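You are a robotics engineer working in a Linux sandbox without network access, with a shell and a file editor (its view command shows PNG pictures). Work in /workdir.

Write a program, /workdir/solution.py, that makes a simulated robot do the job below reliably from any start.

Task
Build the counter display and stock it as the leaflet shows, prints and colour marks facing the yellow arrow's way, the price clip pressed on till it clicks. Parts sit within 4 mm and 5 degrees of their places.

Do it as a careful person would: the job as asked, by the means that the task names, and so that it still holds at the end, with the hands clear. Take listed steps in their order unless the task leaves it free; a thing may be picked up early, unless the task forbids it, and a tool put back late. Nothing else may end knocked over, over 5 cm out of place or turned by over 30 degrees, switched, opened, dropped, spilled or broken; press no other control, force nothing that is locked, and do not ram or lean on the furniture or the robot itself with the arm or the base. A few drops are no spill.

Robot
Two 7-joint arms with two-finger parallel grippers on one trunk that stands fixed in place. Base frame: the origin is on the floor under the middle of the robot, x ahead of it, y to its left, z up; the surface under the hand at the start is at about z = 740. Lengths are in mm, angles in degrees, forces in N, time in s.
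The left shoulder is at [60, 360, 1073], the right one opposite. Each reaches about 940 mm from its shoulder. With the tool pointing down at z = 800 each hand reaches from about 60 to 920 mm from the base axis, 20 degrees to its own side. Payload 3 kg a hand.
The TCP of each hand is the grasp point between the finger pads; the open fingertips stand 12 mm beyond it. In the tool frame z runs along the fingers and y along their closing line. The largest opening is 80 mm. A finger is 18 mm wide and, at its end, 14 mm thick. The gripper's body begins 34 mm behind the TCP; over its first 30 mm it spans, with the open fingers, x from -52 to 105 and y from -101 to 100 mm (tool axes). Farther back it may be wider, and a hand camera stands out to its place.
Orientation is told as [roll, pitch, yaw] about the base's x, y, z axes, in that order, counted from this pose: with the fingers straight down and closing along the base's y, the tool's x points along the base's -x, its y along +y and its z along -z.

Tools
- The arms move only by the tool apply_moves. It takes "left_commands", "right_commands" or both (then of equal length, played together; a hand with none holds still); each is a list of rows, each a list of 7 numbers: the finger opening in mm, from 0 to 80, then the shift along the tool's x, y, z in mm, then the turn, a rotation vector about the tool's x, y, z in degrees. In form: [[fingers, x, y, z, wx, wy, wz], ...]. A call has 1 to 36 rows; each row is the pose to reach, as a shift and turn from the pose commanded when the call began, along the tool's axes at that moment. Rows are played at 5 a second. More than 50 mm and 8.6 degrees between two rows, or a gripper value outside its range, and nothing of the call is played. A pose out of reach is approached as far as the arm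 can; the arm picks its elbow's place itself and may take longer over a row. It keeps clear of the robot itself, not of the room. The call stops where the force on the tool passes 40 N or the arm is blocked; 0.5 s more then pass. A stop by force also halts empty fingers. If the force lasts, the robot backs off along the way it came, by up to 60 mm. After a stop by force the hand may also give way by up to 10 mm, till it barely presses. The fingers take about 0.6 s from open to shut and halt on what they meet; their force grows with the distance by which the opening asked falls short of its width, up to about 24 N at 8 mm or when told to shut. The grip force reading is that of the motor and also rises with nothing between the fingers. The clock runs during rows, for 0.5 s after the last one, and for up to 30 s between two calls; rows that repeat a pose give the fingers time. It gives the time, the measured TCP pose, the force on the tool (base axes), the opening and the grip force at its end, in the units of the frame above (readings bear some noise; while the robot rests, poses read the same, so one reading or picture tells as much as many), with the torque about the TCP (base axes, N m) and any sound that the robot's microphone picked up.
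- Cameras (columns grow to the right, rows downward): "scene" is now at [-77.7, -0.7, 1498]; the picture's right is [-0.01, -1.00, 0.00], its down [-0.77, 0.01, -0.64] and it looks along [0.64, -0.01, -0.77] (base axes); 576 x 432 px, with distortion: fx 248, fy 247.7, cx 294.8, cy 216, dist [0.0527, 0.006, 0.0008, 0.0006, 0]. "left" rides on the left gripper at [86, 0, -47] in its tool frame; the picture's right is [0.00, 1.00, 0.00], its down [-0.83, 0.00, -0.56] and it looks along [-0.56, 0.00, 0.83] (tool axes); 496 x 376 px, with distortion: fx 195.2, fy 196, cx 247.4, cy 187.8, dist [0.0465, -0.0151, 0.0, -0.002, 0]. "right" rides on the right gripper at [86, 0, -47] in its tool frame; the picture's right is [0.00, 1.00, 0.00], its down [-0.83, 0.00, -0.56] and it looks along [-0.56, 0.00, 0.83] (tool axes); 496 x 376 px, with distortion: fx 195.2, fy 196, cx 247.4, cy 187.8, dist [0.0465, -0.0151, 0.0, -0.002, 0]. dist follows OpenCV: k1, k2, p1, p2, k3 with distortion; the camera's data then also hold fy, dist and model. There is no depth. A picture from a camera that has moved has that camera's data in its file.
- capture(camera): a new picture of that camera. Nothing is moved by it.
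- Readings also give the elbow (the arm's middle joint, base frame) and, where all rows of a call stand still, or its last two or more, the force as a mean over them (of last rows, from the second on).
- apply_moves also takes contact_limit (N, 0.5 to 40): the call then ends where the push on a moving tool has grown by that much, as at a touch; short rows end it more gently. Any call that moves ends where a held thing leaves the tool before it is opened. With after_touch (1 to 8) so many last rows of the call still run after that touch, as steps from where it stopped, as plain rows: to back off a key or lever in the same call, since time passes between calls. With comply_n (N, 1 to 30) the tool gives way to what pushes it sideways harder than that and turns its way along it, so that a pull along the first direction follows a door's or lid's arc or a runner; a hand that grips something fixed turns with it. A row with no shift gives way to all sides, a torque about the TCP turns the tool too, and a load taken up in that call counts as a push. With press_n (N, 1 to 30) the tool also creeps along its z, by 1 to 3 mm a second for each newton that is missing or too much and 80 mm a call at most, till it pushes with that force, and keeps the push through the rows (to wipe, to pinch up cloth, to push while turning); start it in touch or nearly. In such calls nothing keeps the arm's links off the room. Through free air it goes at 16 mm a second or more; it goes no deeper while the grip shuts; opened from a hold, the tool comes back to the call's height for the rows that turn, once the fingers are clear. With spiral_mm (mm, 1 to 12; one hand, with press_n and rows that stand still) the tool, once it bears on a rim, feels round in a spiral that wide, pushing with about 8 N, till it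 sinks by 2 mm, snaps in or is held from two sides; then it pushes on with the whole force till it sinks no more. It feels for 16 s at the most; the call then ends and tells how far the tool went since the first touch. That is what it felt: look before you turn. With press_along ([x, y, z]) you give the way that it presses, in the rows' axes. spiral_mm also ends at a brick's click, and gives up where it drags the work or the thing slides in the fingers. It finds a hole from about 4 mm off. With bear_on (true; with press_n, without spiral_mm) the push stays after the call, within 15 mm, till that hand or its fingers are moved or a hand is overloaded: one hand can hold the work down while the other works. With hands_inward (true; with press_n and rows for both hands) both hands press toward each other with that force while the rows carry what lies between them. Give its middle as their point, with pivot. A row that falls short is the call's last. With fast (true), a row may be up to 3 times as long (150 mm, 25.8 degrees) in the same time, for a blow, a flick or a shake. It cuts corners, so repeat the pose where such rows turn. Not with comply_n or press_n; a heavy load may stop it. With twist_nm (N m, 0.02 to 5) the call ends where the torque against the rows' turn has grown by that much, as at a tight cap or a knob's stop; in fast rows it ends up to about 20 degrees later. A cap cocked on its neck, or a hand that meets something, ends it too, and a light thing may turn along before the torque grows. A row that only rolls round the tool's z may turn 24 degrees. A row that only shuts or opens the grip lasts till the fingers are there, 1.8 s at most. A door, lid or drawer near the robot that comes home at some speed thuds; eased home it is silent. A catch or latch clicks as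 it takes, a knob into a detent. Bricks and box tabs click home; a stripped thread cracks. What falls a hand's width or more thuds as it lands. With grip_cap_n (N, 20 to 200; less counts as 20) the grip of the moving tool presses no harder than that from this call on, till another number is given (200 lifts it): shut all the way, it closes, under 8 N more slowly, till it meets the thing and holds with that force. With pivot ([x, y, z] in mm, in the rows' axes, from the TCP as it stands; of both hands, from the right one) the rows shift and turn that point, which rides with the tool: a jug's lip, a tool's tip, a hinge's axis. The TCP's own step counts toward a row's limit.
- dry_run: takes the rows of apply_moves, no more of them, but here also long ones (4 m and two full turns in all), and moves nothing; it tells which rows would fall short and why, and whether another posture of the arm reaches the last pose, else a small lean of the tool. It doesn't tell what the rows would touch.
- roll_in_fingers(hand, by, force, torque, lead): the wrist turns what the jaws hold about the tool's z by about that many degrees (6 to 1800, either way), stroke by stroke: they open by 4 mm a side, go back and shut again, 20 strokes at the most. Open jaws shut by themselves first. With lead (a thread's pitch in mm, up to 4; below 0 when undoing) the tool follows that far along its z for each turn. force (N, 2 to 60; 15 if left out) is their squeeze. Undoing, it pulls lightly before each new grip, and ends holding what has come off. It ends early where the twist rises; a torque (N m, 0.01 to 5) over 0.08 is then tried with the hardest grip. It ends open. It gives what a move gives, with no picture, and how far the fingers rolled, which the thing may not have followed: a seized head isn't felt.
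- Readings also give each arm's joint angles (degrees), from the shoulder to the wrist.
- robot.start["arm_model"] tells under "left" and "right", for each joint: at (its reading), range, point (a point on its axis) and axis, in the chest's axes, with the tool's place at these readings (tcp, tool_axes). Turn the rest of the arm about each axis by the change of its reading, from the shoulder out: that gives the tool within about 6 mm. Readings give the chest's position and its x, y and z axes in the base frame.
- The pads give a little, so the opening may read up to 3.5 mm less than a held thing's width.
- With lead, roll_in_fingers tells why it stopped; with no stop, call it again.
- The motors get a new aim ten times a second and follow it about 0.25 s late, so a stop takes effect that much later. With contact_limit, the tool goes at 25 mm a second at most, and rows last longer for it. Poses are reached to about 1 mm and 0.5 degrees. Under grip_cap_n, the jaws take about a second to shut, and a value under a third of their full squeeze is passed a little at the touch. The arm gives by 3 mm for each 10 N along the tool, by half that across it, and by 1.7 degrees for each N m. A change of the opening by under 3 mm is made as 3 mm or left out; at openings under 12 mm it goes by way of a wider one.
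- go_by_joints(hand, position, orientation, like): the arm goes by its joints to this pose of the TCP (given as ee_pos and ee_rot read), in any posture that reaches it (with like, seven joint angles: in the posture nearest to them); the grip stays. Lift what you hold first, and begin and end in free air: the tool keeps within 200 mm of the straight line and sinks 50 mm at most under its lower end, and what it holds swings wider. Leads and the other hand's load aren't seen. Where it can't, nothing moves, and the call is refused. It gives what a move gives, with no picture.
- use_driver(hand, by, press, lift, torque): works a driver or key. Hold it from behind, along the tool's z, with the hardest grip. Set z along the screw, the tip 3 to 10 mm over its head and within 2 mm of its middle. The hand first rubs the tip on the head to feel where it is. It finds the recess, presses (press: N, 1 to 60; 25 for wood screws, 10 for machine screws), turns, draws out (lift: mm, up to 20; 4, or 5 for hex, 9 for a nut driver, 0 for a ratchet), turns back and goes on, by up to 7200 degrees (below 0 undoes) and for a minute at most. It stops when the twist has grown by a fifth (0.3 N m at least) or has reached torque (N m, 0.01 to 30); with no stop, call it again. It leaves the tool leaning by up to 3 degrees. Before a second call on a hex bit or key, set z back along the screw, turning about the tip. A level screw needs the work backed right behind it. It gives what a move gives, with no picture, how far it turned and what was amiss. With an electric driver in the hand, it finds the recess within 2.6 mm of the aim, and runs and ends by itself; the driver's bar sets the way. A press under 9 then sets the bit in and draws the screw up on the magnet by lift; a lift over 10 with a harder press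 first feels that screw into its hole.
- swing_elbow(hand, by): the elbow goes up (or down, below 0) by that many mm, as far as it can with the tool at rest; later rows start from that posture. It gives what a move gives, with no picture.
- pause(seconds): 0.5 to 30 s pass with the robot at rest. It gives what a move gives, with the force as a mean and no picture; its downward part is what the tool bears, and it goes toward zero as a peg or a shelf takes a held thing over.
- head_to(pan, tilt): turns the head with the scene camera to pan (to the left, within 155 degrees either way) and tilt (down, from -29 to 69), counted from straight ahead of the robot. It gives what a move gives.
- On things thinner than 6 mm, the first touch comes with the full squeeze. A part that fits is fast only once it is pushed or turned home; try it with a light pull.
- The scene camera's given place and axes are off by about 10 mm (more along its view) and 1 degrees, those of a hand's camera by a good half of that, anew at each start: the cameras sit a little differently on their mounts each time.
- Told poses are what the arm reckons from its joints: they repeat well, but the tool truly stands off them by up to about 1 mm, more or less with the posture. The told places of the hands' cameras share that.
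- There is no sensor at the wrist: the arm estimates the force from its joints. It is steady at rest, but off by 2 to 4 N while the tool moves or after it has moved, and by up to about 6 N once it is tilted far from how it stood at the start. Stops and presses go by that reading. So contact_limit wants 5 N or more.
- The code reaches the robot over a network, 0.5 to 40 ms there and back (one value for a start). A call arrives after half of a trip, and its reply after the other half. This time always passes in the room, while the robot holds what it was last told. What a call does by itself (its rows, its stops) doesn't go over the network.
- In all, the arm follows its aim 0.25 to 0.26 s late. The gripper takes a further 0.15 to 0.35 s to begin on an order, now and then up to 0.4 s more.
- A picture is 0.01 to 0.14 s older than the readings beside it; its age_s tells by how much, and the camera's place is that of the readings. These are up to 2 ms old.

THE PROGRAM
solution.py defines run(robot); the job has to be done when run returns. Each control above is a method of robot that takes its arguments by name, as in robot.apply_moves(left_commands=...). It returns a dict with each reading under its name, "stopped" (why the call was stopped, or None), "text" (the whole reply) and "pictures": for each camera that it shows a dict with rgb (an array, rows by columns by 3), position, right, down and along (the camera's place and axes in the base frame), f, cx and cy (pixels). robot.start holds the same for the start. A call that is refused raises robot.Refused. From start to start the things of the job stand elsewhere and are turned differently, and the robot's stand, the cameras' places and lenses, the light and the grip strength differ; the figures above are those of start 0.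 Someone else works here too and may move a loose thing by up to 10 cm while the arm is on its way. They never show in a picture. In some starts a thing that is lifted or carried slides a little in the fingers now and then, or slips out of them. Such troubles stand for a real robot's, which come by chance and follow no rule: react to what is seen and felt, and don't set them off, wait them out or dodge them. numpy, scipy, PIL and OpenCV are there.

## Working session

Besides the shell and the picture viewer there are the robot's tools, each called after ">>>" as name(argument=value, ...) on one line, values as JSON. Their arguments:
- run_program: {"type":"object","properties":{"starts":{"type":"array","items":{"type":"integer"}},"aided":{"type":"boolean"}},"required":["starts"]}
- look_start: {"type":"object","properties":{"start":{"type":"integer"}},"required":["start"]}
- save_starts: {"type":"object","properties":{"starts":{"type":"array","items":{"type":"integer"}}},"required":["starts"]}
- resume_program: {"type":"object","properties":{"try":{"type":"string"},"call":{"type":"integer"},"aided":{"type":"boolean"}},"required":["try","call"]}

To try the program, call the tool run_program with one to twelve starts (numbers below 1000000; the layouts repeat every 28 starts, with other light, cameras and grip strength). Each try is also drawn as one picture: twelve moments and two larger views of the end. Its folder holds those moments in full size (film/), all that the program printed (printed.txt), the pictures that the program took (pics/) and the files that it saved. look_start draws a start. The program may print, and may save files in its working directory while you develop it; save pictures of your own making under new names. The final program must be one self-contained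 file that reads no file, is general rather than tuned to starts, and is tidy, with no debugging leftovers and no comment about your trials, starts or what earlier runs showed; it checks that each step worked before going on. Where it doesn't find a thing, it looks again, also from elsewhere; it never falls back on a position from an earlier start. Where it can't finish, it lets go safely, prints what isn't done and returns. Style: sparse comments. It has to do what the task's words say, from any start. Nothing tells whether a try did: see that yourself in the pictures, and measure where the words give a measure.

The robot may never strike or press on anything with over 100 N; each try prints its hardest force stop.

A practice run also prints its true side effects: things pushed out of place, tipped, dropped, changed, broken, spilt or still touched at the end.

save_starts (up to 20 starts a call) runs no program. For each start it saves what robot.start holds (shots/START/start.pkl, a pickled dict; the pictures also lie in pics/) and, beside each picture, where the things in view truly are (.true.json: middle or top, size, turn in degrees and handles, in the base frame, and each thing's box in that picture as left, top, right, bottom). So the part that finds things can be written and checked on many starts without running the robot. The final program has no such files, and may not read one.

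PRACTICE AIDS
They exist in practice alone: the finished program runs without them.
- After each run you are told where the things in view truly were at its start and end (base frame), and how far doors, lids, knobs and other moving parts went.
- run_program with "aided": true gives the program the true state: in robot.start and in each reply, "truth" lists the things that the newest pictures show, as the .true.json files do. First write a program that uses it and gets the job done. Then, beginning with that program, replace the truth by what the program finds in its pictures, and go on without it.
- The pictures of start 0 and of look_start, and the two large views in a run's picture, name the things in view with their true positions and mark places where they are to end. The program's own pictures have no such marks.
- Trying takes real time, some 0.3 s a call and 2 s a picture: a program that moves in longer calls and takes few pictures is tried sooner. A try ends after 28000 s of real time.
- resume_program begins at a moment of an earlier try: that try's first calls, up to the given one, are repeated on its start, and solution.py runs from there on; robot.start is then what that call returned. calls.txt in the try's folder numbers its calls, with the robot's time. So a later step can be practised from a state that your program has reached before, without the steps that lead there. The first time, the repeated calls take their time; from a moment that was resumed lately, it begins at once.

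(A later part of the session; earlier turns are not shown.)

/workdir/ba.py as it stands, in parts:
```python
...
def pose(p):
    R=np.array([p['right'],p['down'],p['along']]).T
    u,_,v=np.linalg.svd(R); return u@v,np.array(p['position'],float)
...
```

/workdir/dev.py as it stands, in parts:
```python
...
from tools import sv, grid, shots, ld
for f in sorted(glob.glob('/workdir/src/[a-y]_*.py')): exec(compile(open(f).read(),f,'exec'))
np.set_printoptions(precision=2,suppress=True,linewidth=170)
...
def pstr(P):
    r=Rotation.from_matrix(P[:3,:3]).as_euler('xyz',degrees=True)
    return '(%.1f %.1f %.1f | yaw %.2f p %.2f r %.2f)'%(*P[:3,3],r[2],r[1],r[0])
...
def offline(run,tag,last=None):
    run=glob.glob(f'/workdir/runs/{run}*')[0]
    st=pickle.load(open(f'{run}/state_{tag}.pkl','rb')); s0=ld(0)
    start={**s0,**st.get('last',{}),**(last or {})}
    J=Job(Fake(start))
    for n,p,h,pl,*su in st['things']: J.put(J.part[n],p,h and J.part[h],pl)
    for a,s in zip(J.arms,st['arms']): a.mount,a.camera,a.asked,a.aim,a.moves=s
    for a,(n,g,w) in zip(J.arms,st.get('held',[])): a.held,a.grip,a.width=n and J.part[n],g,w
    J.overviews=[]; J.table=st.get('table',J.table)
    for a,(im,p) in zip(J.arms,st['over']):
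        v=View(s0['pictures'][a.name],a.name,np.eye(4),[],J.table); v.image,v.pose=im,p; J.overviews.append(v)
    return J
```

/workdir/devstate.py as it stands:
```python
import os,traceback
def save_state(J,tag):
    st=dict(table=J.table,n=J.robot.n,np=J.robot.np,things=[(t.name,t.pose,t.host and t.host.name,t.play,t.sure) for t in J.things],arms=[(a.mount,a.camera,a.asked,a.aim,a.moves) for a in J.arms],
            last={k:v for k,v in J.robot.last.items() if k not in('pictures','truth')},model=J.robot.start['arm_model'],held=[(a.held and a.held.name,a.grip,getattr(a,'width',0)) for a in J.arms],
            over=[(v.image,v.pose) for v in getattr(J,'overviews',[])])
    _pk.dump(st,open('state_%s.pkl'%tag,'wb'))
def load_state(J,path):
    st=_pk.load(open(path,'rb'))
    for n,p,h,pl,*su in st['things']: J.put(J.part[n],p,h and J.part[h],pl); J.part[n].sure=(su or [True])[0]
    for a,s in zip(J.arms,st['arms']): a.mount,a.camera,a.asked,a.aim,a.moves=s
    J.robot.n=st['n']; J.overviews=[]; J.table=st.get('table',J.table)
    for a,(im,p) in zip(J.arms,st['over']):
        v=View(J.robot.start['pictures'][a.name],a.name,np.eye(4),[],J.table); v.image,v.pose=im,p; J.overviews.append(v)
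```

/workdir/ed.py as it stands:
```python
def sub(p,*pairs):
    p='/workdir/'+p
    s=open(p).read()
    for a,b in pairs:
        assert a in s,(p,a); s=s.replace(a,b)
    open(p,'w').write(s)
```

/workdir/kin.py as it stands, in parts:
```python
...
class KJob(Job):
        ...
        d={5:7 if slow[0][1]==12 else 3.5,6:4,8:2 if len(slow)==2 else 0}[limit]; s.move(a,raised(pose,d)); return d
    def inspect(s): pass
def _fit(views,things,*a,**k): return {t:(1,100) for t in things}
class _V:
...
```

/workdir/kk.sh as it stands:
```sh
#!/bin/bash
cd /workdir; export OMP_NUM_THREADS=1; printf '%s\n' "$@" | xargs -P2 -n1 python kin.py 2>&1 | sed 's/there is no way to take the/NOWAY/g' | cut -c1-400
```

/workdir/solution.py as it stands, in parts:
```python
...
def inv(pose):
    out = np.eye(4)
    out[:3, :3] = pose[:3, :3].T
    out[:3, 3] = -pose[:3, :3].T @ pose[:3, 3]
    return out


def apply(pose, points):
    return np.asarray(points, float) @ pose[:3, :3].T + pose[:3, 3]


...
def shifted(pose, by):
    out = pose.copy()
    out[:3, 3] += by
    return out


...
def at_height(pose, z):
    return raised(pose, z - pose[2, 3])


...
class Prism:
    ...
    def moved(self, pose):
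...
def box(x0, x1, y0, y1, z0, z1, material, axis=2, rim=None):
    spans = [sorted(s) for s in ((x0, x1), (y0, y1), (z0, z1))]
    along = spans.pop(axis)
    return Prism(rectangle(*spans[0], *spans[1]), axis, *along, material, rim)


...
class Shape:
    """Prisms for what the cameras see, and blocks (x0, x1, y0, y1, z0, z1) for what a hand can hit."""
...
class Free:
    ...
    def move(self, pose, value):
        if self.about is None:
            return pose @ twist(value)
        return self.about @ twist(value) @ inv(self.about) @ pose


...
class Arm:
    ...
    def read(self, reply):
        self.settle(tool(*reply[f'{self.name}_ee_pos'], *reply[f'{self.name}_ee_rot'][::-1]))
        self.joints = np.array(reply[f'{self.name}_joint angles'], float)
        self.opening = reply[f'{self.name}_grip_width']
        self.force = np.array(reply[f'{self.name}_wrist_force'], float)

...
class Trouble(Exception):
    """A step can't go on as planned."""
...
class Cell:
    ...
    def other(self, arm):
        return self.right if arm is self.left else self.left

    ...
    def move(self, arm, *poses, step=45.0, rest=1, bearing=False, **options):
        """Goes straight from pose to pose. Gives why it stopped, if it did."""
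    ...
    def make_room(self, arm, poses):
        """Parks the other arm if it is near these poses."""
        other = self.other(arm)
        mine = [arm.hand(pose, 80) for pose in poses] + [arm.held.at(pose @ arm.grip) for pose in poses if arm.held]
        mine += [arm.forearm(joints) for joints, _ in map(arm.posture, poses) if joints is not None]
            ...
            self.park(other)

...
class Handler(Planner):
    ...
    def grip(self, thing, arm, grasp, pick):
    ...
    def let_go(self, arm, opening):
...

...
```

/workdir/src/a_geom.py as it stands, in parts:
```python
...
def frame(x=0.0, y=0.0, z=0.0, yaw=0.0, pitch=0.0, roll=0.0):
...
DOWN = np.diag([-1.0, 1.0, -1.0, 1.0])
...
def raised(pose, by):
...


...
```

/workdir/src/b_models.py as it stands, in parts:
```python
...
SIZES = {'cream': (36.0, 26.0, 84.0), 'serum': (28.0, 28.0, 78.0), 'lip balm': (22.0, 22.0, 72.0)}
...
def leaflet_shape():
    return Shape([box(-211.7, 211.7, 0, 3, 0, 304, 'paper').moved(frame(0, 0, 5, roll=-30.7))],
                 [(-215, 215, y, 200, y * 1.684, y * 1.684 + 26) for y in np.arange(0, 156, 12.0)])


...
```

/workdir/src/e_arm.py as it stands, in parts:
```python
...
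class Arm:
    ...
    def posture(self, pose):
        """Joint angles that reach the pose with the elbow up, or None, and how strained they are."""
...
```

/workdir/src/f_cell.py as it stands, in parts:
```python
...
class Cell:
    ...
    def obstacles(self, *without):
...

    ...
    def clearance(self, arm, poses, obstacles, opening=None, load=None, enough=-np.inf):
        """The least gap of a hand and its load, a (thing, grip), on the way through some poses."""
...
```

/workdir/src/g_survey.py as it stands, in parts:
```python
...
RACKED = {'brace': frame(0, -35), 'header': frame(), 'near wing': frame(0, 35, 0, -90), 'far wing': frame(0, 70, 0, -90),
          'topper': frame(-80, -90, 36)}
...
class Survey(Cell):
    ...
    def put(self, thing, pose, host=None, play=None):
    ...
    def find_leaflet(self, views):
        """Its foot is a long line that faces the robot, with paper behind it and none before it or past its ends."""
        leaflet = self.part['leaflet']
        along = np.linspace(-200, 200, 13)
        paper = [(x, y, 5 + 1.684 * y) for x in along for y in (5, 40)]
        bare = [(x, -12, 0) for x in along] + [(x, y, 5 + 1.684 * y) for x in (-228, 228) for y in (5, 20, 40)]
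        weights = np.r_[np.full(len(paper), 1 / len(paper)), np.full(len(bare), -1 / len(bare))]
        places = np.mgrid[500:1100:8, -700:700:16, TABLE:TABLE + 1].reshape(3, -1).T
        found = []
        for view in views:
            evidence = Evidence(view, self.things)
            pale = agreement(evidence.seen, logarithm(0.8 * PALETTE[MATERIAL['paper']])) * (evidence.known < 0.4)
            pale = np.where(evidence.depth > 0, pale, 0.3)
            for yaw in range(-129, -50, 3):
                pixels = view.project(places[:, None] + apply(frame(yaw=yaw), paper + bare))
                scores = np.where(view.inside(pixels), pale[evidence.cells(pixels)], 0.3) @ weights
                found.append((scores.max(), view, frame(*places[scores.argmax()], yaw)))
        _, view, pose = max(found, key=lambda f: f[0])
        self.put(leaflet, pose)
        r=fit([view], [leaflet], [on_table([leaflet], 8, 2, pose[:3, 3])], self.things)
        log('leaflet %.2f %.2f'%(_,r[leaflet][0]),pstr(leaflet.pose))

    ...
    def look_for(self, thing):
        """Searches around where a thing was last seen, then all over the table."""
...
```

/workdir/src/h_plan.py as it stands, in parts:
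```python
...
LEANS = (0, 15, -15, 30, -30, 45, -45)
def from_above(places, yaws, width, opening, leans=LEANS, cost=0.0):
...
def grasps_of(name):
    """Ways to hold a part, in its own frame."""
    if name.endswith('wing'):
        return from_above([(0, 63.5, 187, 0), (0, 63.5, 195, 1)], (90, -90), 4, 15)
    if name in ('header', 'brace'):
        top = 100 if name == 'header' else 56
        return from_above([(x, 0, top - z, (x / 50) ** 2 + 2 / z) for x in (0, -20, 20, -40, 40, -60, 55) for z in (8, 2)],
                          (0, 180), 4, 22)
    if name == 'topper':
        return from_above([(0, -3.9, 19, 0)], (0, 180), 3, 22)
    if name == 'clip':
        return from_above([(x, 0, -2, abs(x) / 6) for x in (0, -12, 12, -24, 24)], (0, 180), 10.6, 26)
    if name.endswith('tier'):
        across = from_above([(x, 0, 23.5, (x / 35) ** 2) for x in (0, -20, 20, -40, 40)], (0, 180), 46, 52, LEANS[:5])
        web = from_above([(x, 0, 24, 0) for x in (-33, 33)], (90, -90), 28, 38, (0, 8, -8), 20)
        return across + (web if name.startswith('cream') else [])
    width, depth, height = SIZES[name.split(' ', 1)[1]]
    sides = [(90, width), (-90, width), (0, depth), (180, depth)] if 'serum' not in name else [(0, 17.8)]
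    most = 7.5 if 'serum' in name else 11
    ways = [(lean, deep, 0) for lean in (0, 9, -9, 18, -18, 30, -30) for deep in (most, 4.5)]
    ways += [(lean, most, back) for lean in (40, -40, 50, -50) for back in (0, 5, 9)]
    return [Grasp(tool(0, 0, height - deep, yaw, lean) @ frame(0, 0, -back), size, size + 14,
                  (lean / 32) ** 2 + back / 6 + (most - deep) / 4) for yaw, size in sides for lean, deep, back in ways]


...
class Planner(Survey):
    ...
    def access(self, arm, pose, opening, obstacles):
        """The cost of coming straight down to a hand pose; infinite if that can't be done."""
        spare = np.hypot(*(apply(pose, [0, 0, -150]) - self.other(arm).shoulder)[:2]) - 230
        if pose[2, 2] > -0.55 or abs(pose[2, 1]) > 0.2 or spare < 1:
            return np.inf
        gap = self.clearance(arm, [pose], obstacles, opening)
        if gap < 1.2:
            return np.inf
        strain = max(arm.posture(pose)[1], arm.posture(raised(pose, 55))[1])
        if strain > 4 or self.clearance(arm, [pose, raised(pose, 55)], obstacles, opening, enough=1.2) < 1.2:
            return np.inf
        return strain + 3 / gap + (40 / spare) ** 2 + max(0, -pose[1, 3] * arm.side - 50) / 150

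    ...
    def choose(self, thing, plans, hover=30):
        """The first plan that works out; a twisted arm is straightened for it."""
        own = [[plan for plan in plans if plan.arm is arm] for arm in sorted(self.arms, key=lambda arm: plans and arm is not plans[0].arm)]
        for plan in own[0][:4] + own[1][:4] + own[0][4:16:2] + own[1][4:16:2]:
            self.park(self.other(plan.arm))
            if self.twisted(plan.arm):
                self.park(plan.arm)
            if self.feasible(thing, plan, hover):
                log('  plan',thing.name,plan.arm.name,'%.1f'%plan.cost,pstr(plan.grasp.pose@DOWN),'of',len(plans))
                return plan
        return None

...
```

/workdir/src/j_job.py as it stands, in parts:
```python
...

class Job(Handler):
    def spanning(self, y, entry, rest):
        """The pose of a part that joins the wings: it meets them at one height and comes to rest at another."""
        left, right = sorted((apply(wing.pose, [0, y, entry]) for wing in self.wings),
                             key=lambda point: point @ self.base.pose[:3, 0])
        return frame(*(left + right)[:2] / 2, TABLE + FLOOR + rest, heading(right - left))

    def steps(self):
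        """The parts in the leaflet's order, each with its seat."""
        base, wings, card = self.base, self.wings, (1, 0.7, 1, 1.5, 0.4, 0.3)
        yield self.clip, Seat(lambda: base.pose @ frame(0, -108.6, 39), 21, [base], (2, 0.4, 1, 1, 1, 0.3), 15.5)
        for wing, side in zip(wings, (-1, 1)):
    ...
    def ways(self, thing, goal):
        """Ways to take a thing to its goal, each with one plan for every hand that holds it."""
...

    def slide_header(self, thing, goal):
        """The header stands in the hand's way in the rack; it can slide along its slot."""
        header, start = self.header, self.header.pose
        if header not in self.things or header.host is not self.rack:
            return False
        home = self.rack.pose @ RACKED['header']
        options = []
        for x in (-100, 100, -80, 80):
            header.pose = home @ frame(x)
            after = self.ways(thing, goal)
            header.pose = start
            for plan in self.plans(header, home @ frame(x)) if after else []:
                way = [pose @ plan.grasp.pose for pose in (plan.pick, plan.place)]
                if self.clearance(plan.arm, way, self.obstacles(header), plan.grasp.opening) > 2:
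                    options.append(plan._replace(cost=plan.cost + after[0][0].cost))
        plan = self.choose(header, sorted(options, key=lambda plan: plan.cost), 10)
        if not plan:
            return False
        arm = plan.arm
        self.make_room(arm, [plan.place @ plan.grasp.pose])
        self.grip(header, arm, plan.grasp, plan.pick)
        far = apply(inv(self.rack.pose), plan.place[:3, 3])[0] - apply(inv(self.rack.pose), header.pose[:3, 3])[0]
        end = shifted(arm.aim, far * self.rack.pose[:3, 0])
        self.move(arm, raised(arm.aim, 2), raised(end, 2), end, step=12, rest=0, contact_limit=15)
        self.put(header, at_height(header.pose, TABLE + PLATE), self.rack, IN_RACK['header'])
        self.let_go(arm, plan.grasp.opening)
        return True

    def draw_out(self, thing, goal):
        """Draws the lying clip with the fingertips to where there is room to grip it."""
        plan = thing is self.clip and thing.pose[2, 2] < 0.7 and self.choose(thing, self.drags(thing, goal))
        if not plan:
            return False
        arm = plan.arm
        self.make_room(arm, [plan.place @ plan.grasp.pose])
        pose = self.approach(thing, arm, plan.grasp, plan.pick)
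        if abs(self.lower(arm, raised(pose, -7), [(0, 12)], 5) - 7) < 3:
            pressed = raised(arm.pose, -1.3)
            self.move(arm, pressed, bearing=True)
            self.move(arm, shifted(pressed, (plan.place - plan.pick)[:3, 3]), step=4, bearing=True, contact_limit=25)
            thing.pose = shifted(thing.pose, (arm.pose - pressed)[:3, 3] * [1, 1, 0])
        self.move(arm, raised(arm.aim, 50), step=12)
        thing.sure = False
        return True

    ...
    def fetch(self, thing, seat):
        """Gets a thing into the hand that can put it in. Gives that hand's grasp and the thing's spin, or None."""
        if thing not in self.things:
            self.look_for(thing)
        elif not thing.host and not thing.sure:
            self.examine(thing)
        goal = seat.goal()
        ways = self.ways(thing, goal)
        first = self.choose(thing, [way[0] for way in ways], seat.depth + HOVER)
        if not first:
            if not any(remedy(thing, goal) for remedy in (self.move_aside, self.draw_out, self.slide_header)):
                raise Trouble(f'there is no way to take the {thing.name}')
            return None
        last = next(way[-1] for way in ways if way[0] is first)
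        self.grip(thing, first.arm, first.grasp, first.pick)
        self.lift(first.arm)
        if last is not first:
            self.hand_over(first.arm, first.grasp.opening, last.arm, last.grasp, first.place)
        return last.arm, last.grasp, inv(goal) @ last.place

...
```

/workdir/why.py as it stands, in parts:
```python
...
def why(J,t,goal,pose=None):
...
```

```bash
cd /workdir; grep -h "plan" runs/026_start6/log.txt | head -3;  grep -h "plan" runs/026_start14/log.txt | head -3; cat > t21.py <<'E'
from why import *
for r in sys.argv[1:]:
    J=offline(r,0); t,seat=list(J.steps())[0]
    home=J.rack.pose@RACKED['header']
    why(J,J.header,home@frame(-100))
    ob=J.obstacles(J.header)
    for g in grasps_of('header'):
        a=J.left; c=[J.clearance(a,[P@g.pose,raised(P@g.pose,55)],ob,g.opening) for P in(home,home@frame(-100))]
        if min(c)>1: print(pstr(g.pose@DOWN),np.round(c,1),[a.posture(P@g.pose)[1] for P in(home,home@frame(-100),raised(home@frame(-100),55))])
E
python t21.py 025_start9 026_start6 2>&1
```

```text
  plan header left 7.1 (-20.0 0.0 92.0 | 0.0 0.0 0.0) of 83
  plan clip left 5.4 (24.0 0.0 -2.0 | 0.0 0.0 0.0) of 2
  plan near wing left 1.1 (0.0 63.5 187.0 | -90.0 0.0 0.0) of 27
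  plan header left 12.5 (-40.0 0.0 98.0 | 0.0 15.0 0.0) of 12
  plan clip left 6.5 (24.0 0.0 -2.0 | 0.0 0.0 0.0) of 2
  plan near wing left 1.2 (0.0 63.5 187.0 | 90.0 0.0 0.0) of 24
header (368.8 345.1 749.0 | yaw -4.61 p -0.00 r -0.38) -> (268.9 353.4 749.0 | yaw -4.58 p 0.00 r 0.00)
  pick ('l', 0) {'xfar wi': 27, 'xnear w': 13, 'ik': 19, 'OK': 1}
  pick ('l', 180) {'xfar wi': 25, 'xnear w': 12, 'ik': 22, 'OK': 1}
  pick ('r', 0) {'xfar wi': 27, 'xnear w': 13, 'OK': 20}
  pick ('r', 180) {'xfar wi': 25, 'xnear w': 12, 'OK': 23}
  place ('l', 0) {'ik': 50, 'OK': 6, 'xfar wi': 2, 'xnear w': 2}
  place ('l', 180) {'ik': 54, 'xfar wi': 2, 'OK': 2, 'xnear w': 2}
  place ('r', 0) {'OK': 56, 'xfar wi': 2, 'xnear w': 2}
  place ('r', 180) {'OK': 56, 'xfar wi': 2, 'xnear w': 2}
(0.0 0.0 98.0 | yaw 0.00 p -15.00 r 0.00) [ 4.7 28.1] [2.8139435011647844, inf, inf]
(0.0 0.0 98.0 | yaw 0.00 p -30.00 r 0.00) [ 5.5 27.1] [inf, inf, inf]
(0.0 0.0 98.0 | yaw 0.00 p -45.00 r 0.00) [ 1.4 27.1] [inf, inf, inf]
(0.0 0.0 98.0 | yaw 180.00 p 15.00 r 0.00) [ 4.7 28.1] [inf, inf, inf]
(0.0 0.0 98.0 | yaw 180.00 p 30.00 r 0.00) [ 5.5 27.1] [inf, inf, inf]
(0.0 0.0 98.0 | yaw 180.00 p 45.00 r 0.00) [ 1.4 27.1] [inf, inf, inf]
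(-20.0 0.0 92.0 | yaw 0.00 p 0.00 r 0.00) [ 5.5 24. ] [inf, inf, inf]
(-20.0 0.0 92.0 | yaw 0.00 p -15.00 r 0.00) [ 4.8 22.1] [2.7624825407323694, inf, inf]
(-20.0 0.0 92.0 | yaw 0.00 p -30.00 r 0.00) [ 3.1 21.1] [inf, inf, inf]
(-20.0 0.0 92.0 | yaw 0.00 p -45.00 r 0.00) [ 2.1 21.1] [inf, inf, inf]
(-20.0 0.0 92.0 | yaw 180.00 p 0.00 r 0.00) [ 5.5 24. ] [inf, inf, inf]
(-20.0 0.0 92.0 | yaw 180.00 p 15.00 r 0.00) [ 4.8 22.1] [inf, inf, inf]
(-20.0 0.0 92.0 | yaw 180.00 p 30.00 r 0.00) [ 3.1 21.1] [inf, inf, inf]
(-20.0 0.0 92.0 | yaw 180.00 p 45.00 r 0.00) [ 2.1 21.1] [inf, inf, inf]
(-20.0 0.0 98.0 | yaw 0.00 p 0.00 r 0.00) [ 5.6 30. ] [inf, inf, inf]
(-20.0 0.0 98.0 | yaw 0.00 p -15.00 r 0.00) [ 5.6 28.1] [3.130318511876291, inf, inf]
(-20.0 0.0 98.0 | yaw 0.00 p -30.00 r 0.00) [ 5.5 27.1] [inf, inf, inf]
(-20.0 0.0 98.0 | yaw 0.00 p -45.00 r 0.00) [ 5.5 27.1] [inf, inf, inf]
(-20.0 0.0 98.0 | yaw 180.00 p 0.00 r 0.00) [ 5.6 25.6] [inf, inf, inf]
(-20.0 0.0 98.0 | yaw 180.00 p 15.00 r 0.00) [ 5.6 28.1] [inf, inf, inf]
(-20.0 0.0 98.0 | yaw 180.00 p 30.00 r 0.00) [ 5.5 27.1] [inf, inf, inf]
(-20.0 0.0 98.0 | yaw 180.00 p 45.00 r 0.00) [ 5.5 27.1] [inf, inf, inf]
(-40.0 0.0 92.0 | yaw 0.00 p 0.00 r 0.00) [ 5.5 24. ] [inf, inf, inf]
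(-40.0 0.0 92.0 | yaw 0.00 p 15.00 r 0.00) [ 1.  22.1] [2.4257040890679202, inf, inf]
(-40.0 0.0 92.0 | yaw 0.00 p -15.00 r 0.00) [ 5.6 27.1] [3.4037991450476053, inf, inf]
(-40.0 0.0 92.0 | yaw 0.00 p -30.00 r 0.00) [ 5.6 27.5] [7.485483795364975, inf, inf]
(-40.0 0.0 92.0 | yaw 0.00 p -45.00 r 0.00) [ 8.3 25.3] [inf, inf, inf]
(-40.0 0.0 92.0 | yaw 180.00 p 0.00 r 0.00) [ 5.5 24. ] [inf, inf, inf]
(-40.0 0.0 92.0 | yaw 180.00 p 15.00 r 0.00) [ 5.6 27.1] [inf, inf, inf]
(-40.0 0.0 92.0 | yaw 180.00 p -15.00 r 0.00) [ 1.  14.6] [2.6075901946396143, inf, inf]
(-40.0 0.0 92.0 | yaw 180.00 p 30.00 r 0.00) [ 5.6 27.5] [inf, inf, inf]
(-40.0 0.0 92.0 | yaw 180.00 p 45.00 r 0.00) [ 8.3 25.3] [inf, inf, inf]
(-40.0 0.0 98.0 | yaw 0.00 p 0.00 r 0.00) [ 5.6 30. ] [inf, inf, inf]
(-40.0 0.0 98.0 | yaw 0.00 p 15.00 r 0.00) [ 2.6 28.1] [2.4325894965365746, inf, inf]
(-40.0 0.0 98.0 | yaw 0.00 p -15.00 r 0.00) [ 7.7 32.9] [3.290320085165246, inf, inf]
(-40.0 0.0 98.0 | yaw 0.00 p -30.00 r 0.00) [ 8.5 32.7] [7.2526009435125145, inf, inf]
(-40.0 0.0 98.0 | yaw 0.00 p -45.00 r 0.00) [ 8.5 29.5] [inf, inf, inf]
(-40.0 0.0 98.0 | yaw 180.00 p 0.00 r 0.00) [ 5.6 30. ] [inf, inf, inf]
(-40.0 0.0 98.0 | yaw 180.00 p 15.00 r 0.00) [ 7.7 32.9] [inf, inf, inf]
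(-40.0 0.0 98.0 | yaw 180.00 p -15.00 r 0.00) [ 2.6 15.9] [2.614956730933407, inf, inf]
(-40.0 0.0 98.0 | yaw 180.00 p 30.00 r 0.00) [ 8.5 32.7] [inf, inf, inf]
(-40.0 0.0 98.0 | yaw 180.00 p 45.00 r 0.00) [ 8.5 29.5] [inf, inf, inf]
(-60.0 0.0 92.0 | yaw 0.00 p 0.00 r 0.00) [ 8.5 27.8] [inf, inf, inf]
(-60.0 0.0 92.0 | yaw 0.00 p 15.00 r 0.00) [11.7 35.8] [inf, inf, inf]
(-60.0 0.0 92.0 | yaw 0.00 p -15.00 r 0.00) [11.5 32.3] [inf, inf, inf]
(-60.0 0.0 92.0 | yaw 0.00 p -30.00 r 0.00) [13.4 37.5] [inf, inf, inf]
(-60.0 0.0 92.0 | yaw 0.00 p -45.00 r 0.00) [13.5 39.4] [inf, inf, inf]
(-60.0 0.0 92.0 | yaw 180.00 p 0.00 r 0.00) [ 8.5 27.8] [inf, inf, inf]
(-60.0 0.0 92.0 | yaw 180.00 p 15.00 r 0.00) [11.5 32.3] [inf, inf, inf]
(-60.0 0.0 92.0 | yaw 180.00 p -15.00 r 0.00) [11.7 14.7] [inf, inf, inf]
(-60.0 0.0 92.0 | yaw 180.00 p 30.00 r 0.00) [13.4 37.5] [inf, inf, inf]
(-60.0 0.0 92.0 | yaw 180.00 p 45.00 r 0.00) [13.5 39.4] [inf, inf, inf]
(-60.0 0.0 98.0 | yaw 0.00 p 0.00 r 0.00) [14. 30.] [inf, inf, inf]
(-60.0 0.0 98.0 | yaw 0.00 p 15.00 r 0.00) [13.3 37.4] [inf, inf, inf]
(-60.0 0.0 98.0 | yaw 0.00 p -15.00 r 0.00) [17.3 38.1] [inf, inf, inf]
(-60.0 0.0 98.0 | yaw 0.00 p -30.00 r 0.00) [16.8 40. ] [inf, inf, inf]
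(-60.0 0.0 98.0 | yaw 0.00 p -45.00 r 0.00) [15.8 40. ] [inf, inf, inf]
(-60.0 0.0 98.0 | yaw 180.00 p 0.00 r 0.00) [14. 30.] [inf, inf, inf]
(-60.0 0.0 98.0 | yaw 180.00 p 15.00 r 0.00) [16.3 38.1] [inf, inf, inf]
(-60.0 0.0 98.0 | yaw 180.00 p -15.00 r 0.00) [13.3 15.9] [inf, inf, inf]
(-60.0 0.0 98.0 | yaw 180.00 p 30.00 r 0.00) [16.8 40. ] [inf, inf, inf]
(-60.0 0.0 98.0 | yaw 180.00 p 45.00 r 0.00) [15.8 40. ] [inf, inf, inf]
header (592.1 332.9 749.0 | yaw 0.58 p 0.00 r -0.33) -> (491.9 332.0 749.0 | yaw 0.44 p 0.00 r 0.00)
  pick ('l', 0) {'xnear w': 25, 'xfar wi': 15, 'OK': 19, 'ik': 1}
  pick ('l', 180) {'xnear w': 18, 'xfar wi': 19, 'OK': 23}
  pick ('r', 0) {'xnear w': 25, 'xfar wi': 15, 'ik': 16, 'OK': 4}
  pick ('r', 180) {'xnear w': 18, 'xfar wi': 19, 'ik': 19, 'OK': 4}
  place ('l', 0) {'OK': 52, 'ik': 4, 'xnear w': 2, 'xfar wi': 2}
  place ('l', 180) {'OK': 49, 'ik': 7, 'xnear w': 1, 'xfar wi': 3}
  place ('r', 0) {'ik': 36, 'OK': 20, 'xnear w': 2, 'xfar wi': 2}
  place ('r', 180) {'ik': 26, 'OK': 30, 'xnear w': 1, 'xfar wi': 3}
(0.0 0.0 98.0 | yaw 0.00 p -15.00 r 0.00) [ 4.6 28.1] [0.14493007142705164, 0.8550370231929879, 0.8339140775193828]
(0.0 0.0 98.0 | yaw 0.00 p -30.00 r 0.00) [ 4.8 27.1] [0.9154318419592791, 3.341264349416781, 2.287962177120706]
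(0.0 0.0 98.0 | yaw 0.00 p -45.00 r 0.00) [ 1.4 27.1] [inf, inf, inf]
(0.0 0.0 98.0 | yaw 180.00 p 15.00 r 0.00) [ 4.6 28.1] [0.22384477496811814, 0.8967626277131808, 0.8957689395365707]
(0.0 0.0 98.0 | yaw 180.00 p 30.00 r 0.00) [ 4.8 27.1] [0.9774269668228984, 3.476838457971193, 2.730342967636384]
(0.0 0.0 98.0 | yaw 180.00 p 45.00 r 0.00) [ 1.4 27.1] [inf, inf, inf]
(-20.0 0.0 92.0 | yaw 0.00 p 0.00 r 0.00) [ 4.8 24. ] [0.05725561182735675, 0.43721003655425156, 0.4269256298578835]
(-20.0 0.0 92.0 | yaw 0.00 p -15.00 r 0.00) [ 4.7 22.1] [0.20853381919296218, 1.224894315147779, 1.2273410747643272]
(-20.0 0.0 92.0 | yaw 0.00 p -30.00 r 0.00) [ 3.  21.1] [1.255279322654681, inf, 3.2835506621201143]
(-20.0 0.0 92.0 | yaw 0.00 p -45.00 r 0.00) [ 2.  21.1] [inf, inf, inf]
(-20.0 0.0 92.0 | yaw 180.00 p 0.00 r 0.00) [ 4.8 24. ] [0.16464412596184647, 0.5356483692799053, 0.5255658685281672]
(-20.0 0.0 92.0 | yaw 180.00 p 15.00 r 0.00) [ 4.7 22.1] [0.28170538273490214, 1.2593239011378672, 1.284034605301079]
(-20.0 0.0 92.0 | yaw 180.00 p 30.00 r 0.00) [ 3.  21.1] [1.320401533220653, inf, 3.5560719577393836]
(-20.0 0.0 92.0 | yaw 180.00 p 45.00 r 0.00) [ 2.  21.1] [inf, inf, inf]
(-20.0 0.0 98.0 | yaw 0.00 p 0.00 r 0.00) [ 5. 30.] [0.05717673772646959, 0.4421782877036498, 0.4212551139520099]
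(-20.0 0.0 98.0 | yaw 0.00 p -15.00 r 0.00) [ 4.8 28.1] [0.20535735125659899, 1.2114640840955013, 1.2207248234589516]
(-20.0 0.0 98.0 | yaw 0.00 p -30.00 r 0.00) [ 4.8 27.1] [1.178606997282848, inf, 3.205657571963928]
(-20.0 0.0 98.0 | yaw 0.00 p -45.00 r 0.00) [ 4.8 27.1] [inf, inf, inf]
(-20.0 0.0 98.0 | yaw 180.00 p 0.00 r 0.00) [ 5.  25.5] [0.164638819465755, 0.5407482882302884, 0.5198914509213347]
(-20.0 0.0 98.0 | yaw 180.00 p 15.00 r 0.00) [ 4.8 28.1] [0.27858259425426374, 1.2383549425082003, 1.2802304987865962]
(-20.0 0.0 98.0 | yaw 180.00 p 30.00 r 0.00) [ 4.8 27.1] [1.2452171984428673, inf, 3.447046276881397]
(-20.0 0.0 98.0 | yaw 180.00 p 45.00 r 0.00) [ 4.8 27.1] [inf, inf, inf]
(-40.0 0.0 92.0 | yaw 0.00 p 0.00 r 0.00) [ 4.8 24. ] [0.08667539499554024, 0.6485379285802716, 0.6351432705398287]
(-40.0 0.0 92.0 | yaw 0.00 p -15.00 r 0.00) [ 4.8 27.1] [0.2955367817489506, 1.7688209882886607, 1.792461696148864]
(-40.0 0.0 92.0 | yaw 0.00 p -30.00 r 0.00) [ 5.  27.6] [1.6181259690102885, inf, inf]
(-40.0 0.0 92.0 | yaw 0.00 p -45.00 r 0.00) [ 7.8 25.4] [inf, inf, inf]
(-40.0 0.0 92.0 | yaw 180.00 p 0.00 r 0.00) [ 4.8 24. ] [0.1925709371903782, 0.7447742138709891, 0.7314143570388687]
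(-40.0 0.0 92.0 | yaw 180.00 p 15.00 r 0.00) [ 4.8 27.1] [0.36208520031938884, 1.7973497240015672, 1.8476735109748168]
(-40.0 0.0 92.0 | yaw 180.00 p 30.00 r 0.00) [ 5.  27.6] [1.6928875103345067, inf, inf]
(-40.0 0.0 92.0 | yaw 180.00 p 45.00 r 0.00) [ 7.8 25.4] [inf, inf, inf]
(-40.0 0.0 98.0 | yaw 0.00 p 0.00 r 0.00) [ 5. 30.] [0.0867104549249966, 0.652626571513222, 0.6264701484691492]
(-40.0 0.0 98.0 | yaw 0.00 p 15.00 r 0.00) [ 2.5 28.1] [0.02420377010029684, 0.20740765549481083, 0.1911393969492982]
(-40.0 0.0 98.0 | yaw 0.00 p -15.00 r 0.00) [ 7.7 32.9] [0.29221380330164504, 1.6279309189974045, 1.7843668117252096]
(-40.0 0.0 98.0 | yaw 0.00 p -30.00 r 0.00) [ 7.8 32.8] [1.5189444124259097, inf, inf]
(-40.0 0.0 98.0 | yaw 0.00 p -45.00 r 0.00) [ 7.8 29.6] [inf, inf, inf]
(-40.0 0.0 98.0 | yaw 180.00 p 0.00 r 0.00) [ 5. 30.] [0.1926759699366404, 0.7489069617068846, 0.7227329282194264]
(-40.0 0.0 98.0 | yaw 180.00 p 15.00 r 0.00) [ 7.7 32.9] [0.35868455324475657, 1.6168452235187474, 1.8421078384040064]
(-40.0 0.0 98.0 | yaw 180.00 p -15.00 r 0.00) [ 2.5 15.9] [0.14317658282576678, 0.323002166028395, 0.30376695090735]
(-40.0 0.0 98.0 | yaw 180.00 p 30.00 r 0.00) [ 7.8 32.8] [1.597391142533096, inf, inf]
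(-40.0 0.0 98.0 | yaw 180.00 p 45.00 r 0.00) [ 7.8 29.6] [inf, inf, inf]
(-60.0 0.0 92.0 | yaw 0.00 p 0.00 r 0.00) [ 8.  27.9] [0.1308641892163484, 0.9582664028355019, 0.9398496484239015]
(-60.0 0.0 92.0 | yaw 0.00 p 15.00 r 0.00) [11.6 36. ] [0.03761531802303011, 0.3125117860769409, 0.29251881123348705]
(-60.0 0.0 92.0 | yaw 0.00 p -15.00 r 0.00) [11.5 32.3] [0.4202254553354935, 2.3465913395039255, 2.610337519601655]
(-60.0 0.0 92.0 | yaw 0.00 p -30.00 r 0.00) [13.3 37.6] [2.094918674506479, inf, inf]
(-60.0 0.0 92.0 | yaw 0.00 p -45.00 r 0.00) [13.5 39.5] [inf, inf, inf]
(-60.0 0.0 92.0 | yaw 180.00 p 0.00 r 0.00) [ 8.  27.9] [0.23514450955171395, 1.0520724601939269, 1.033614161949857]
(-60.0 0.0 92.0 | yaw 180.00 p 15.00 r 0.00) [11.5 32.3] [0.47924897452690807, 2.8582043417518843, 2.6639903995444376]
(-60.0 0.0 92.0 | yaw 180.00 p -15.00 r 0.00) [11.6 13.9] [0.15616548840689623, 0.4275445159638871, 0.4039478599700132]
(-60.0 0.0 92.0 | yaw 180.00 p 30.00 r 0.00) [13.3 37.6] [2.1791634155343966, inf, inf]
(-60.0 0.0 92.0 | yaw 180.00 p 45.00 r 0.00) [13.5 39.5] [inf, inf, inf]
(-60.0 0.0 98.0 | yaw 0.00 p 0.00 r 0.00) [14. 30.] [0.13109539623109276, 0.9651877195013693, 0.9262313579003627]
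(-60.0 0.0 98.0 | yaw 0.00 p 15.00 r 0.00) [13.2 37.5] [0.03759465634801254, 0.3128671853966259, 0.287405041286142]
(-60.0 0.0 98.0 | yaw 0.00 p -15.00 r 0.00) [17.3 38.1] [0.4170527160946224, 1.8128022470888328, 2.6001897737610125]
(-60.0 0.0 98.0 | yaw 0.00 p -30.00 r 0.00) [16.7 40. ] [1.9673086914037836, inf, inf]
(-60.0 0.0 98.0 | yaw 0.00 p -45.00 r 0.00) [15.6 40. ] [inf, inf, inf]
(-60.0 0.0 98.0 | yaw 180.00 p 0.00 r 0.00) [13.8 30. ] [0.23543982494119406, 1.0590047864230236, 1.0199823339644516]
(-60.0 0.0 98.0 | yaw 180.00 p 15.00 r 0.00) [16.1 38.1] [0.4757448583075908, 1.8169919302558615, 2.6559702588887135]
(-60.0 0.0 98.0 | yaw 180.00 p -15.00 r 0.00) [13.2 15.9] [0.15601336523049533, 0.42747843120734136, 0.3984814186248506]
(-60.0 0.0 98.0 | yaw 180.00 p 30.00 r 0.00) [16.7 40. ] [2.058808114095527, inf, inf]
(-60.0 0.0 98.0 | yaw 180.00 p 45.00 r 0.00) [15.6 40. ] [inf, inf, inf]
```

```bash
cd /workdir; python - <<'E'
from ed import sub
import re
sub('src/h_plan.py',
("self.other(arm).shoulder)[:2]) - 230","self.other(arm).shoulder)[:2]) - 205"),
("""        own = [[plan for plan in plans if plan.arm is arm] for arm in sorted(self.arms, key=lambda arm: plans and arm is not plans[0].arm)]
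        for plan in own[0][:4] + own[1][:4] + own[0][4:16:2] + own[1][4:16:2]:
""","""        first, second = ([plan for plan in plans if (plan.arm is plans[0].arm) == same] for same in (True, False))
        for plan in first[:4] + second[:4] + first[4:16:2] + second[4:16:2]:
"""),
("return from_above([(0, -3.9, 19, 0)], (0, 180), 3, 22)","return from_above([(0, -3.9, 19, 0), (0, -3.9, 24, 2)], (0, 180), 3, 22)"),
("""    if name == 'clip':
""","""    if name == 'rack':
        return from_above([(x, y, 15, 0) for x in (-50, 50) for y in (17.5, 52.5)], (90, -90), 16, 32, LEANS[:3])
    if name == 'clip':
"""),
("""        web = from_above([(x, 0, 24, 0) for x in (-33, 33)], (90, -90), 28, 38, (0, 8, -8), 20)
        return across + (web if name.startswith('cream') else [])
""","""        web = 64.4 - SIZES[name.removesuffix(' tier')][0]
        return across + from_above([(x, 0, 24, 0) for x in (-33, 33)], (90, -90), web, web + 9, (0, 8, -8), 20)
"""))
sub('src/b_models.py',
("""    return Shape([box(-211.7, 211.7, 0, 3, 0, 304, 'paper').moved(frame(0, 0, 5, roll=-30.7))],
                 [(-215, 215, y, 200, y * 1.684, y * 1.684 + 26) for y in np.arange(0, 156, 12.0)])
""","""    return Shape([box(-211.7, 211.7, 0, 3, 0, 304, 'paper')], [(-215, 215, -2.5, 160, -10, 307)])
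"""))
sub('src/g_survey.py',
("        self.put(leaflet, pose)\n","        self.put(leaflet, pose @ frame(0, 0, 5, roll=-30.7))\n"))
s=open('src/j_job.py').read()
a=s.index("    def slide_header"); b=s.index("    def draw_out")
s=s[:a]+'''    def slide(self, thing, plans, lift):
        """Grips the rack, or a card in it, and draws it along."""
        obstacles = self.obstacles(thing)
        plans = [plan for plan in sorted(plans, key=lambda plan: plan.cost) if self.clearance(
            plan.arm, [plan.pick @ plan.grasp.pose, plan.place @ plan.grasp.pose], obstacles, plan.grasp.opening) > 2]
        plan = self.choose(thing, plans, 10)
        if not plan:
            return False
        arm, host, height = plan.arm, thing.host, thing.pose[2, 3]
        by = (plan.place - plan.pick)[:3, 3] @ self.rack.pose[:3, :3] * [1, 1, 0]
        self.make_room(arm, [plan.place @ plan.grasp.pose])
        self.grip(thing, arm, plan.grasp, plan.pick)
        contents = {t: inv(thing.pose) @ t.pose for t in self.things if t.host is thing}
        end = shifted(arm.aim, self.rack.pose[:3, :3] @ by)
        self.move(arm, raised(arm.aim, lift), raised(end, lift), end, step=8, rest=0, bearing=True, contact_limit=18)
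        self.put(thing, at_height(thing.pose, height), host, thing.play)
        for t, pose in contents.items():
            t.pose = thing.pose @ pose
        self.let_go(arm, plan.grasp.opening)
        return True

    def slide_header(self, thing, goal):
        """The header stands in the hand's way in the rack; it can slide along its slot, in one stroke or two."""
        header, start = self.header, self.header.pose
        if header not in self.things or header.host is not self.rack or thing is header:
            return False
        now, plans = apply(inv(self.rack.pose), start[:3, 3])[0], []
        for x in (-100, 100, -80, 80):
            header.pose = self.rack.pose @ frame(x)
            after = self.ways(thing, goal) if abs(x - now) > 15 else []
            header.pose = start
            for stop, cost in ((x, 0), ((now + x) / 2, 8)) if after else ():
                plans += [plan._replace(cost=plan.cost + after[0][0].cost + cost)
                          for plan in self.plans(header, self.rack.pose @ frame(stop))]
        return self.slide(header, plans, 2)

    def ease_rack(self, thing, goal):
        """The display stands in the hand's way at the rack; the rack can give a little."""
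        rack, start, plans = self.rack, thing.pose, []
        if thing.host is not rack or self.rack_eased:
            return False
        for far, way in itertools.product((25, 38), (90, 60, 120, 30, 150)):
            by = far * (rack.pose @ frame(yaw=way))[:3, 0]
            thing.pose = shifted(start, by)
            after = self.ways(thing, goal)
            thing.pose = start
            if after:
                plans += [plan._replace(cost=plan.cost + after[0][0].cost + far / 10)
                          for plan in self.plans(rack, shifted(rack.pose, by))]
        self.rack_eased = self.slide(rack, plans, 0)
        return self.rack_eased

'''+s[b:]
s=s.replace("(self.move_aside, self.draw_out, self.slide_header)","remedies").replace("            if not any(remedy(thing, goal) for remedy in remedies","            remedies = self.move_aside, self.draw_out, self.slide_header, self.ease_rack\n            if not any(remedy(thing, goal) for remedy in remedies")
s=s.replace("class Job(Handler):\n","class Job(Handler):\n    rack_eased = False\n\n")
open('src/j_job.py','w').write(s)
sub('dev.py',("    for a,s in zip(J.arms,st['arms']): a.mount","    L=J.part['leaflet']\n    if L.pose[2,2]>.99: L.pose=L.pose@frame(0,0,5,roll=-30.7)\n    for a,s in zip(J.arms,st['arms']): a.mount"))
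sub('devstate.py',("    for a,s in zip(J.arms,st['arms']): a.mount","    L=J.part['leaflet']\n    if L.pose[2,2]>.99: L.pose=L.pose@frame(0,0,5,roll=-30.7)\n    for a,s in zip(J.arms,st['arms']): a.mount"))
sub('kin.py',("    def inspect(s): pass","    def inspect(s): pass\n    def look_for(s,t): raise Trouble('notseen')"))
E
cat > build.py <<'E'
import sys,glob,re
src=''.join(open(f).read() for f in sorted(glob.glob('/workdir/src/[a-y]_*.py')))
if len(sys.argv)>1: src+=open('/workdir/devrun.py').read()+''.join(open(f).read() for f in sys.argv[1:])
else:
    src+=open('/workdir/src/z_run.py').read()
    src=re.sub(r'(?m)^ *log\(.*\n','',src); src=re.sub(r'(?m)^( *)r=',r'\1',src)
open('/workdir/solution.py','w').write(src); compile(src,'solution.py','exec'); print(len(src.split('\n')),'lines')
E
./kk.sh 026_start7 025_start9 026_start23 026_start10 026_start6 026_start14
```

```text
025_start9 Hr17+Hl20+Hr8+l2 l4 l1 l4 r2 r1 r23+r1 r3 l2 l2 r4 r2 l2 l4+r2 l3 r7+r2 l3 l3 74s
026_start7 !!clip:NOWAY clip(fetch<install) l2 l0 Hl7+l5 l4 r1 r23+r1 r2 l1 l2 l4 r3 !!yellow serum:notseen(look_for<fetch<install) l4+r2 l4 r7+r3 l3 l6+l2 81s
026_start23 !!clip:NOWAY clip(fetch<install) l2 l1 Hl8+l4 r2 r1 l2 l4 r1 l2 l3 r2 r2 l5 l3 r4 l4 r3 69s
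026_start10 r11+l6 l1 l1 Hl8+l5 r2 r1 r23+r2 r2 r1 l1 l3 l2 l1 l8 l4 r8+r3 l3 l7+l3 122s
026_start6 Hl7+l6 l1 l0 Hl4+l3 r2 r0 r22+r1 r3 r1 r1 r1 r1 r1 r3 r2 r3 l1 !!topper:NOWAY topper(fetch<install) 67s
026_start14 Hl12+l6 l1 l1 Hl6+l4 r2 r2 r22+r1 r2 r1 r1 r3 r2 r6 l6 l3+r2 r2 l2 l2 68s
```

```bash
cd /workdir; cat > t21.py <<'E'
from why import *
for r in sys.argv[1:]:
    J=offline(r,0); t,seat=list(J.steps())[0]
    home=J.rack.pose@RACKED['header']
    for x in(-100,-80):
        J.header.pose=home@frame(x); print(r,'x',x,[(p.arm.name[0],round(float(p.cost),1)) for p in J.plans(t,seat.goal())][:4])
    J.header.pose=home
    why(J,J.header,home@frame(-50))
    for x in(-100,-50,-33): print('  header',x,[(p.arm.name[0],round(float(p.cost),1),int(p.grasp.pose[0,3])) for p in J.plans(J.header,home@frame(x))][:8])
E
python t21.py 026_start7 026_start23
```

```text
026_start7 x -100 [('r', 3.4), ('l', 3.7), ('r', 4.8), ('l', 5.0)]
026_start7 x -80 [('l', 6.6), ('r', 7.1), ('r', 8.7)]
header (392.0 407.2 749.0 | yaw -1.85 p 0.00 r 0.00) -> (342.0 408.8 749.0 | yaw -1.85 p 0.00 r 0.00)
  pick ('l', 0) {'xfar wi': 18, 'xnear w': 22, 'ik': 16, 'OK': 4}
  pick ('l', 180) {'xfar wi': 19, 'xnear w': 18, 'ik': 19, 'OK': 4}
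  pick ('r', 0) {'xfar wi': 18, 'xnear w': 22, 'ik': 12, 'OK': 8}
  pick ('r', 180) {'xfar wi': 19, 'xnear w': 18, 'ik': 12, 'OK': 11}
  place ('l', 0) {'ik': 30, 'OK': 11, 'xfar wi': 7, 'xnear w': 12}
  place ('l', 180) {'ik': 39, 'OK': 6, 'xfar wi': 2, 'xnear w': 13}
  place ('r', 0) {'ik': 25, 'OK': 16, 'xfar wi': 7, 'xnear w': 12}
  place ('r', 180) {'ik': 23, 'OK': 22, 'xfar wi': 2, 'xnear w': 13}
  header -100 []
  header -50 [('r', 31.6, 0), ('r', 79.8, -40), ('r', 79.9, -40), ('r', 80.3, -40), ('r', 80.4, -40)]
  header -33 [('l', 7.4, -40), ('l', 8.1, -40), ('r', 11.6, -40), ('r', 11.6, 0), ('r', 11.7, -40), ('r', 12.1, -40), ('r', 12.2, -40), ('r', 61.8, -20)]
026_start23 x -100 [('l', 2.7), ('l', 2.7), ('r', 4.0), ('r', 4.0)]
026_start23 x -80 [('l', 6.5), ('l', 6.6), ('r', 7.8), ('r', 7.8)]
header (370.9 394.1 749.0 | yaw 3.08 p 0.00 r 0.00) -> (321.0 391.4 749.0 | yaw 3.08 p 0.00 r 0.00)
  pick ('l', 0) {'xnear w': 25, 'xfar wi': 14, 'ik': 19, 'OK': 2}
  pick ('l', 180) {'xnear w': 25, 'xfar wi': 11, 'ik': 22, 'OK': 2}
  pick ('r', 0) {'xnear w': 25, 'xfar wi': 14, 'OK': 17, 'ik': 4}
  pick ('r', 180) {'xnear w': 25, 'xfar wi': 11, 'OK': 20, 'ik': 4}
  place ('l', 0) {'ik': 35, 'OK': 6, 'xnear w': 12, 'xfar wi': 7}
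  place ('l', 180) {'ik': 43, 'OK': 2, 'xnear w': 9, 'xfar wi': 6}
  place ('r', 0) {'OK': 31, 'ik': 10, 'xnear w': 12, 'xfar wi': 7}
  place ('r', 180) {'OK': 39, 'ik': 6, 'xnear w': 9, 'xfar wi': 6}
  header -100 []
  header -50 [('r', 7.6, -20), ('r', 7.6, -20), ('r', 8.3, -20), ('r', 8.3, -20), ('r', 11.7, -40), ('r', 11.7, 0), ('r', 11.7, -40), ('r', 11.7, 0)]
  header -33 [('r', 7.2, -20), ('r', 7.2, -20), ('r', 7.8, -20), ('r', 7.8, -20), ('r', 8.1, -40), ('r', 8.1, -40), ('r', 8.7, 0), ('r', 8.8, -40)]
```

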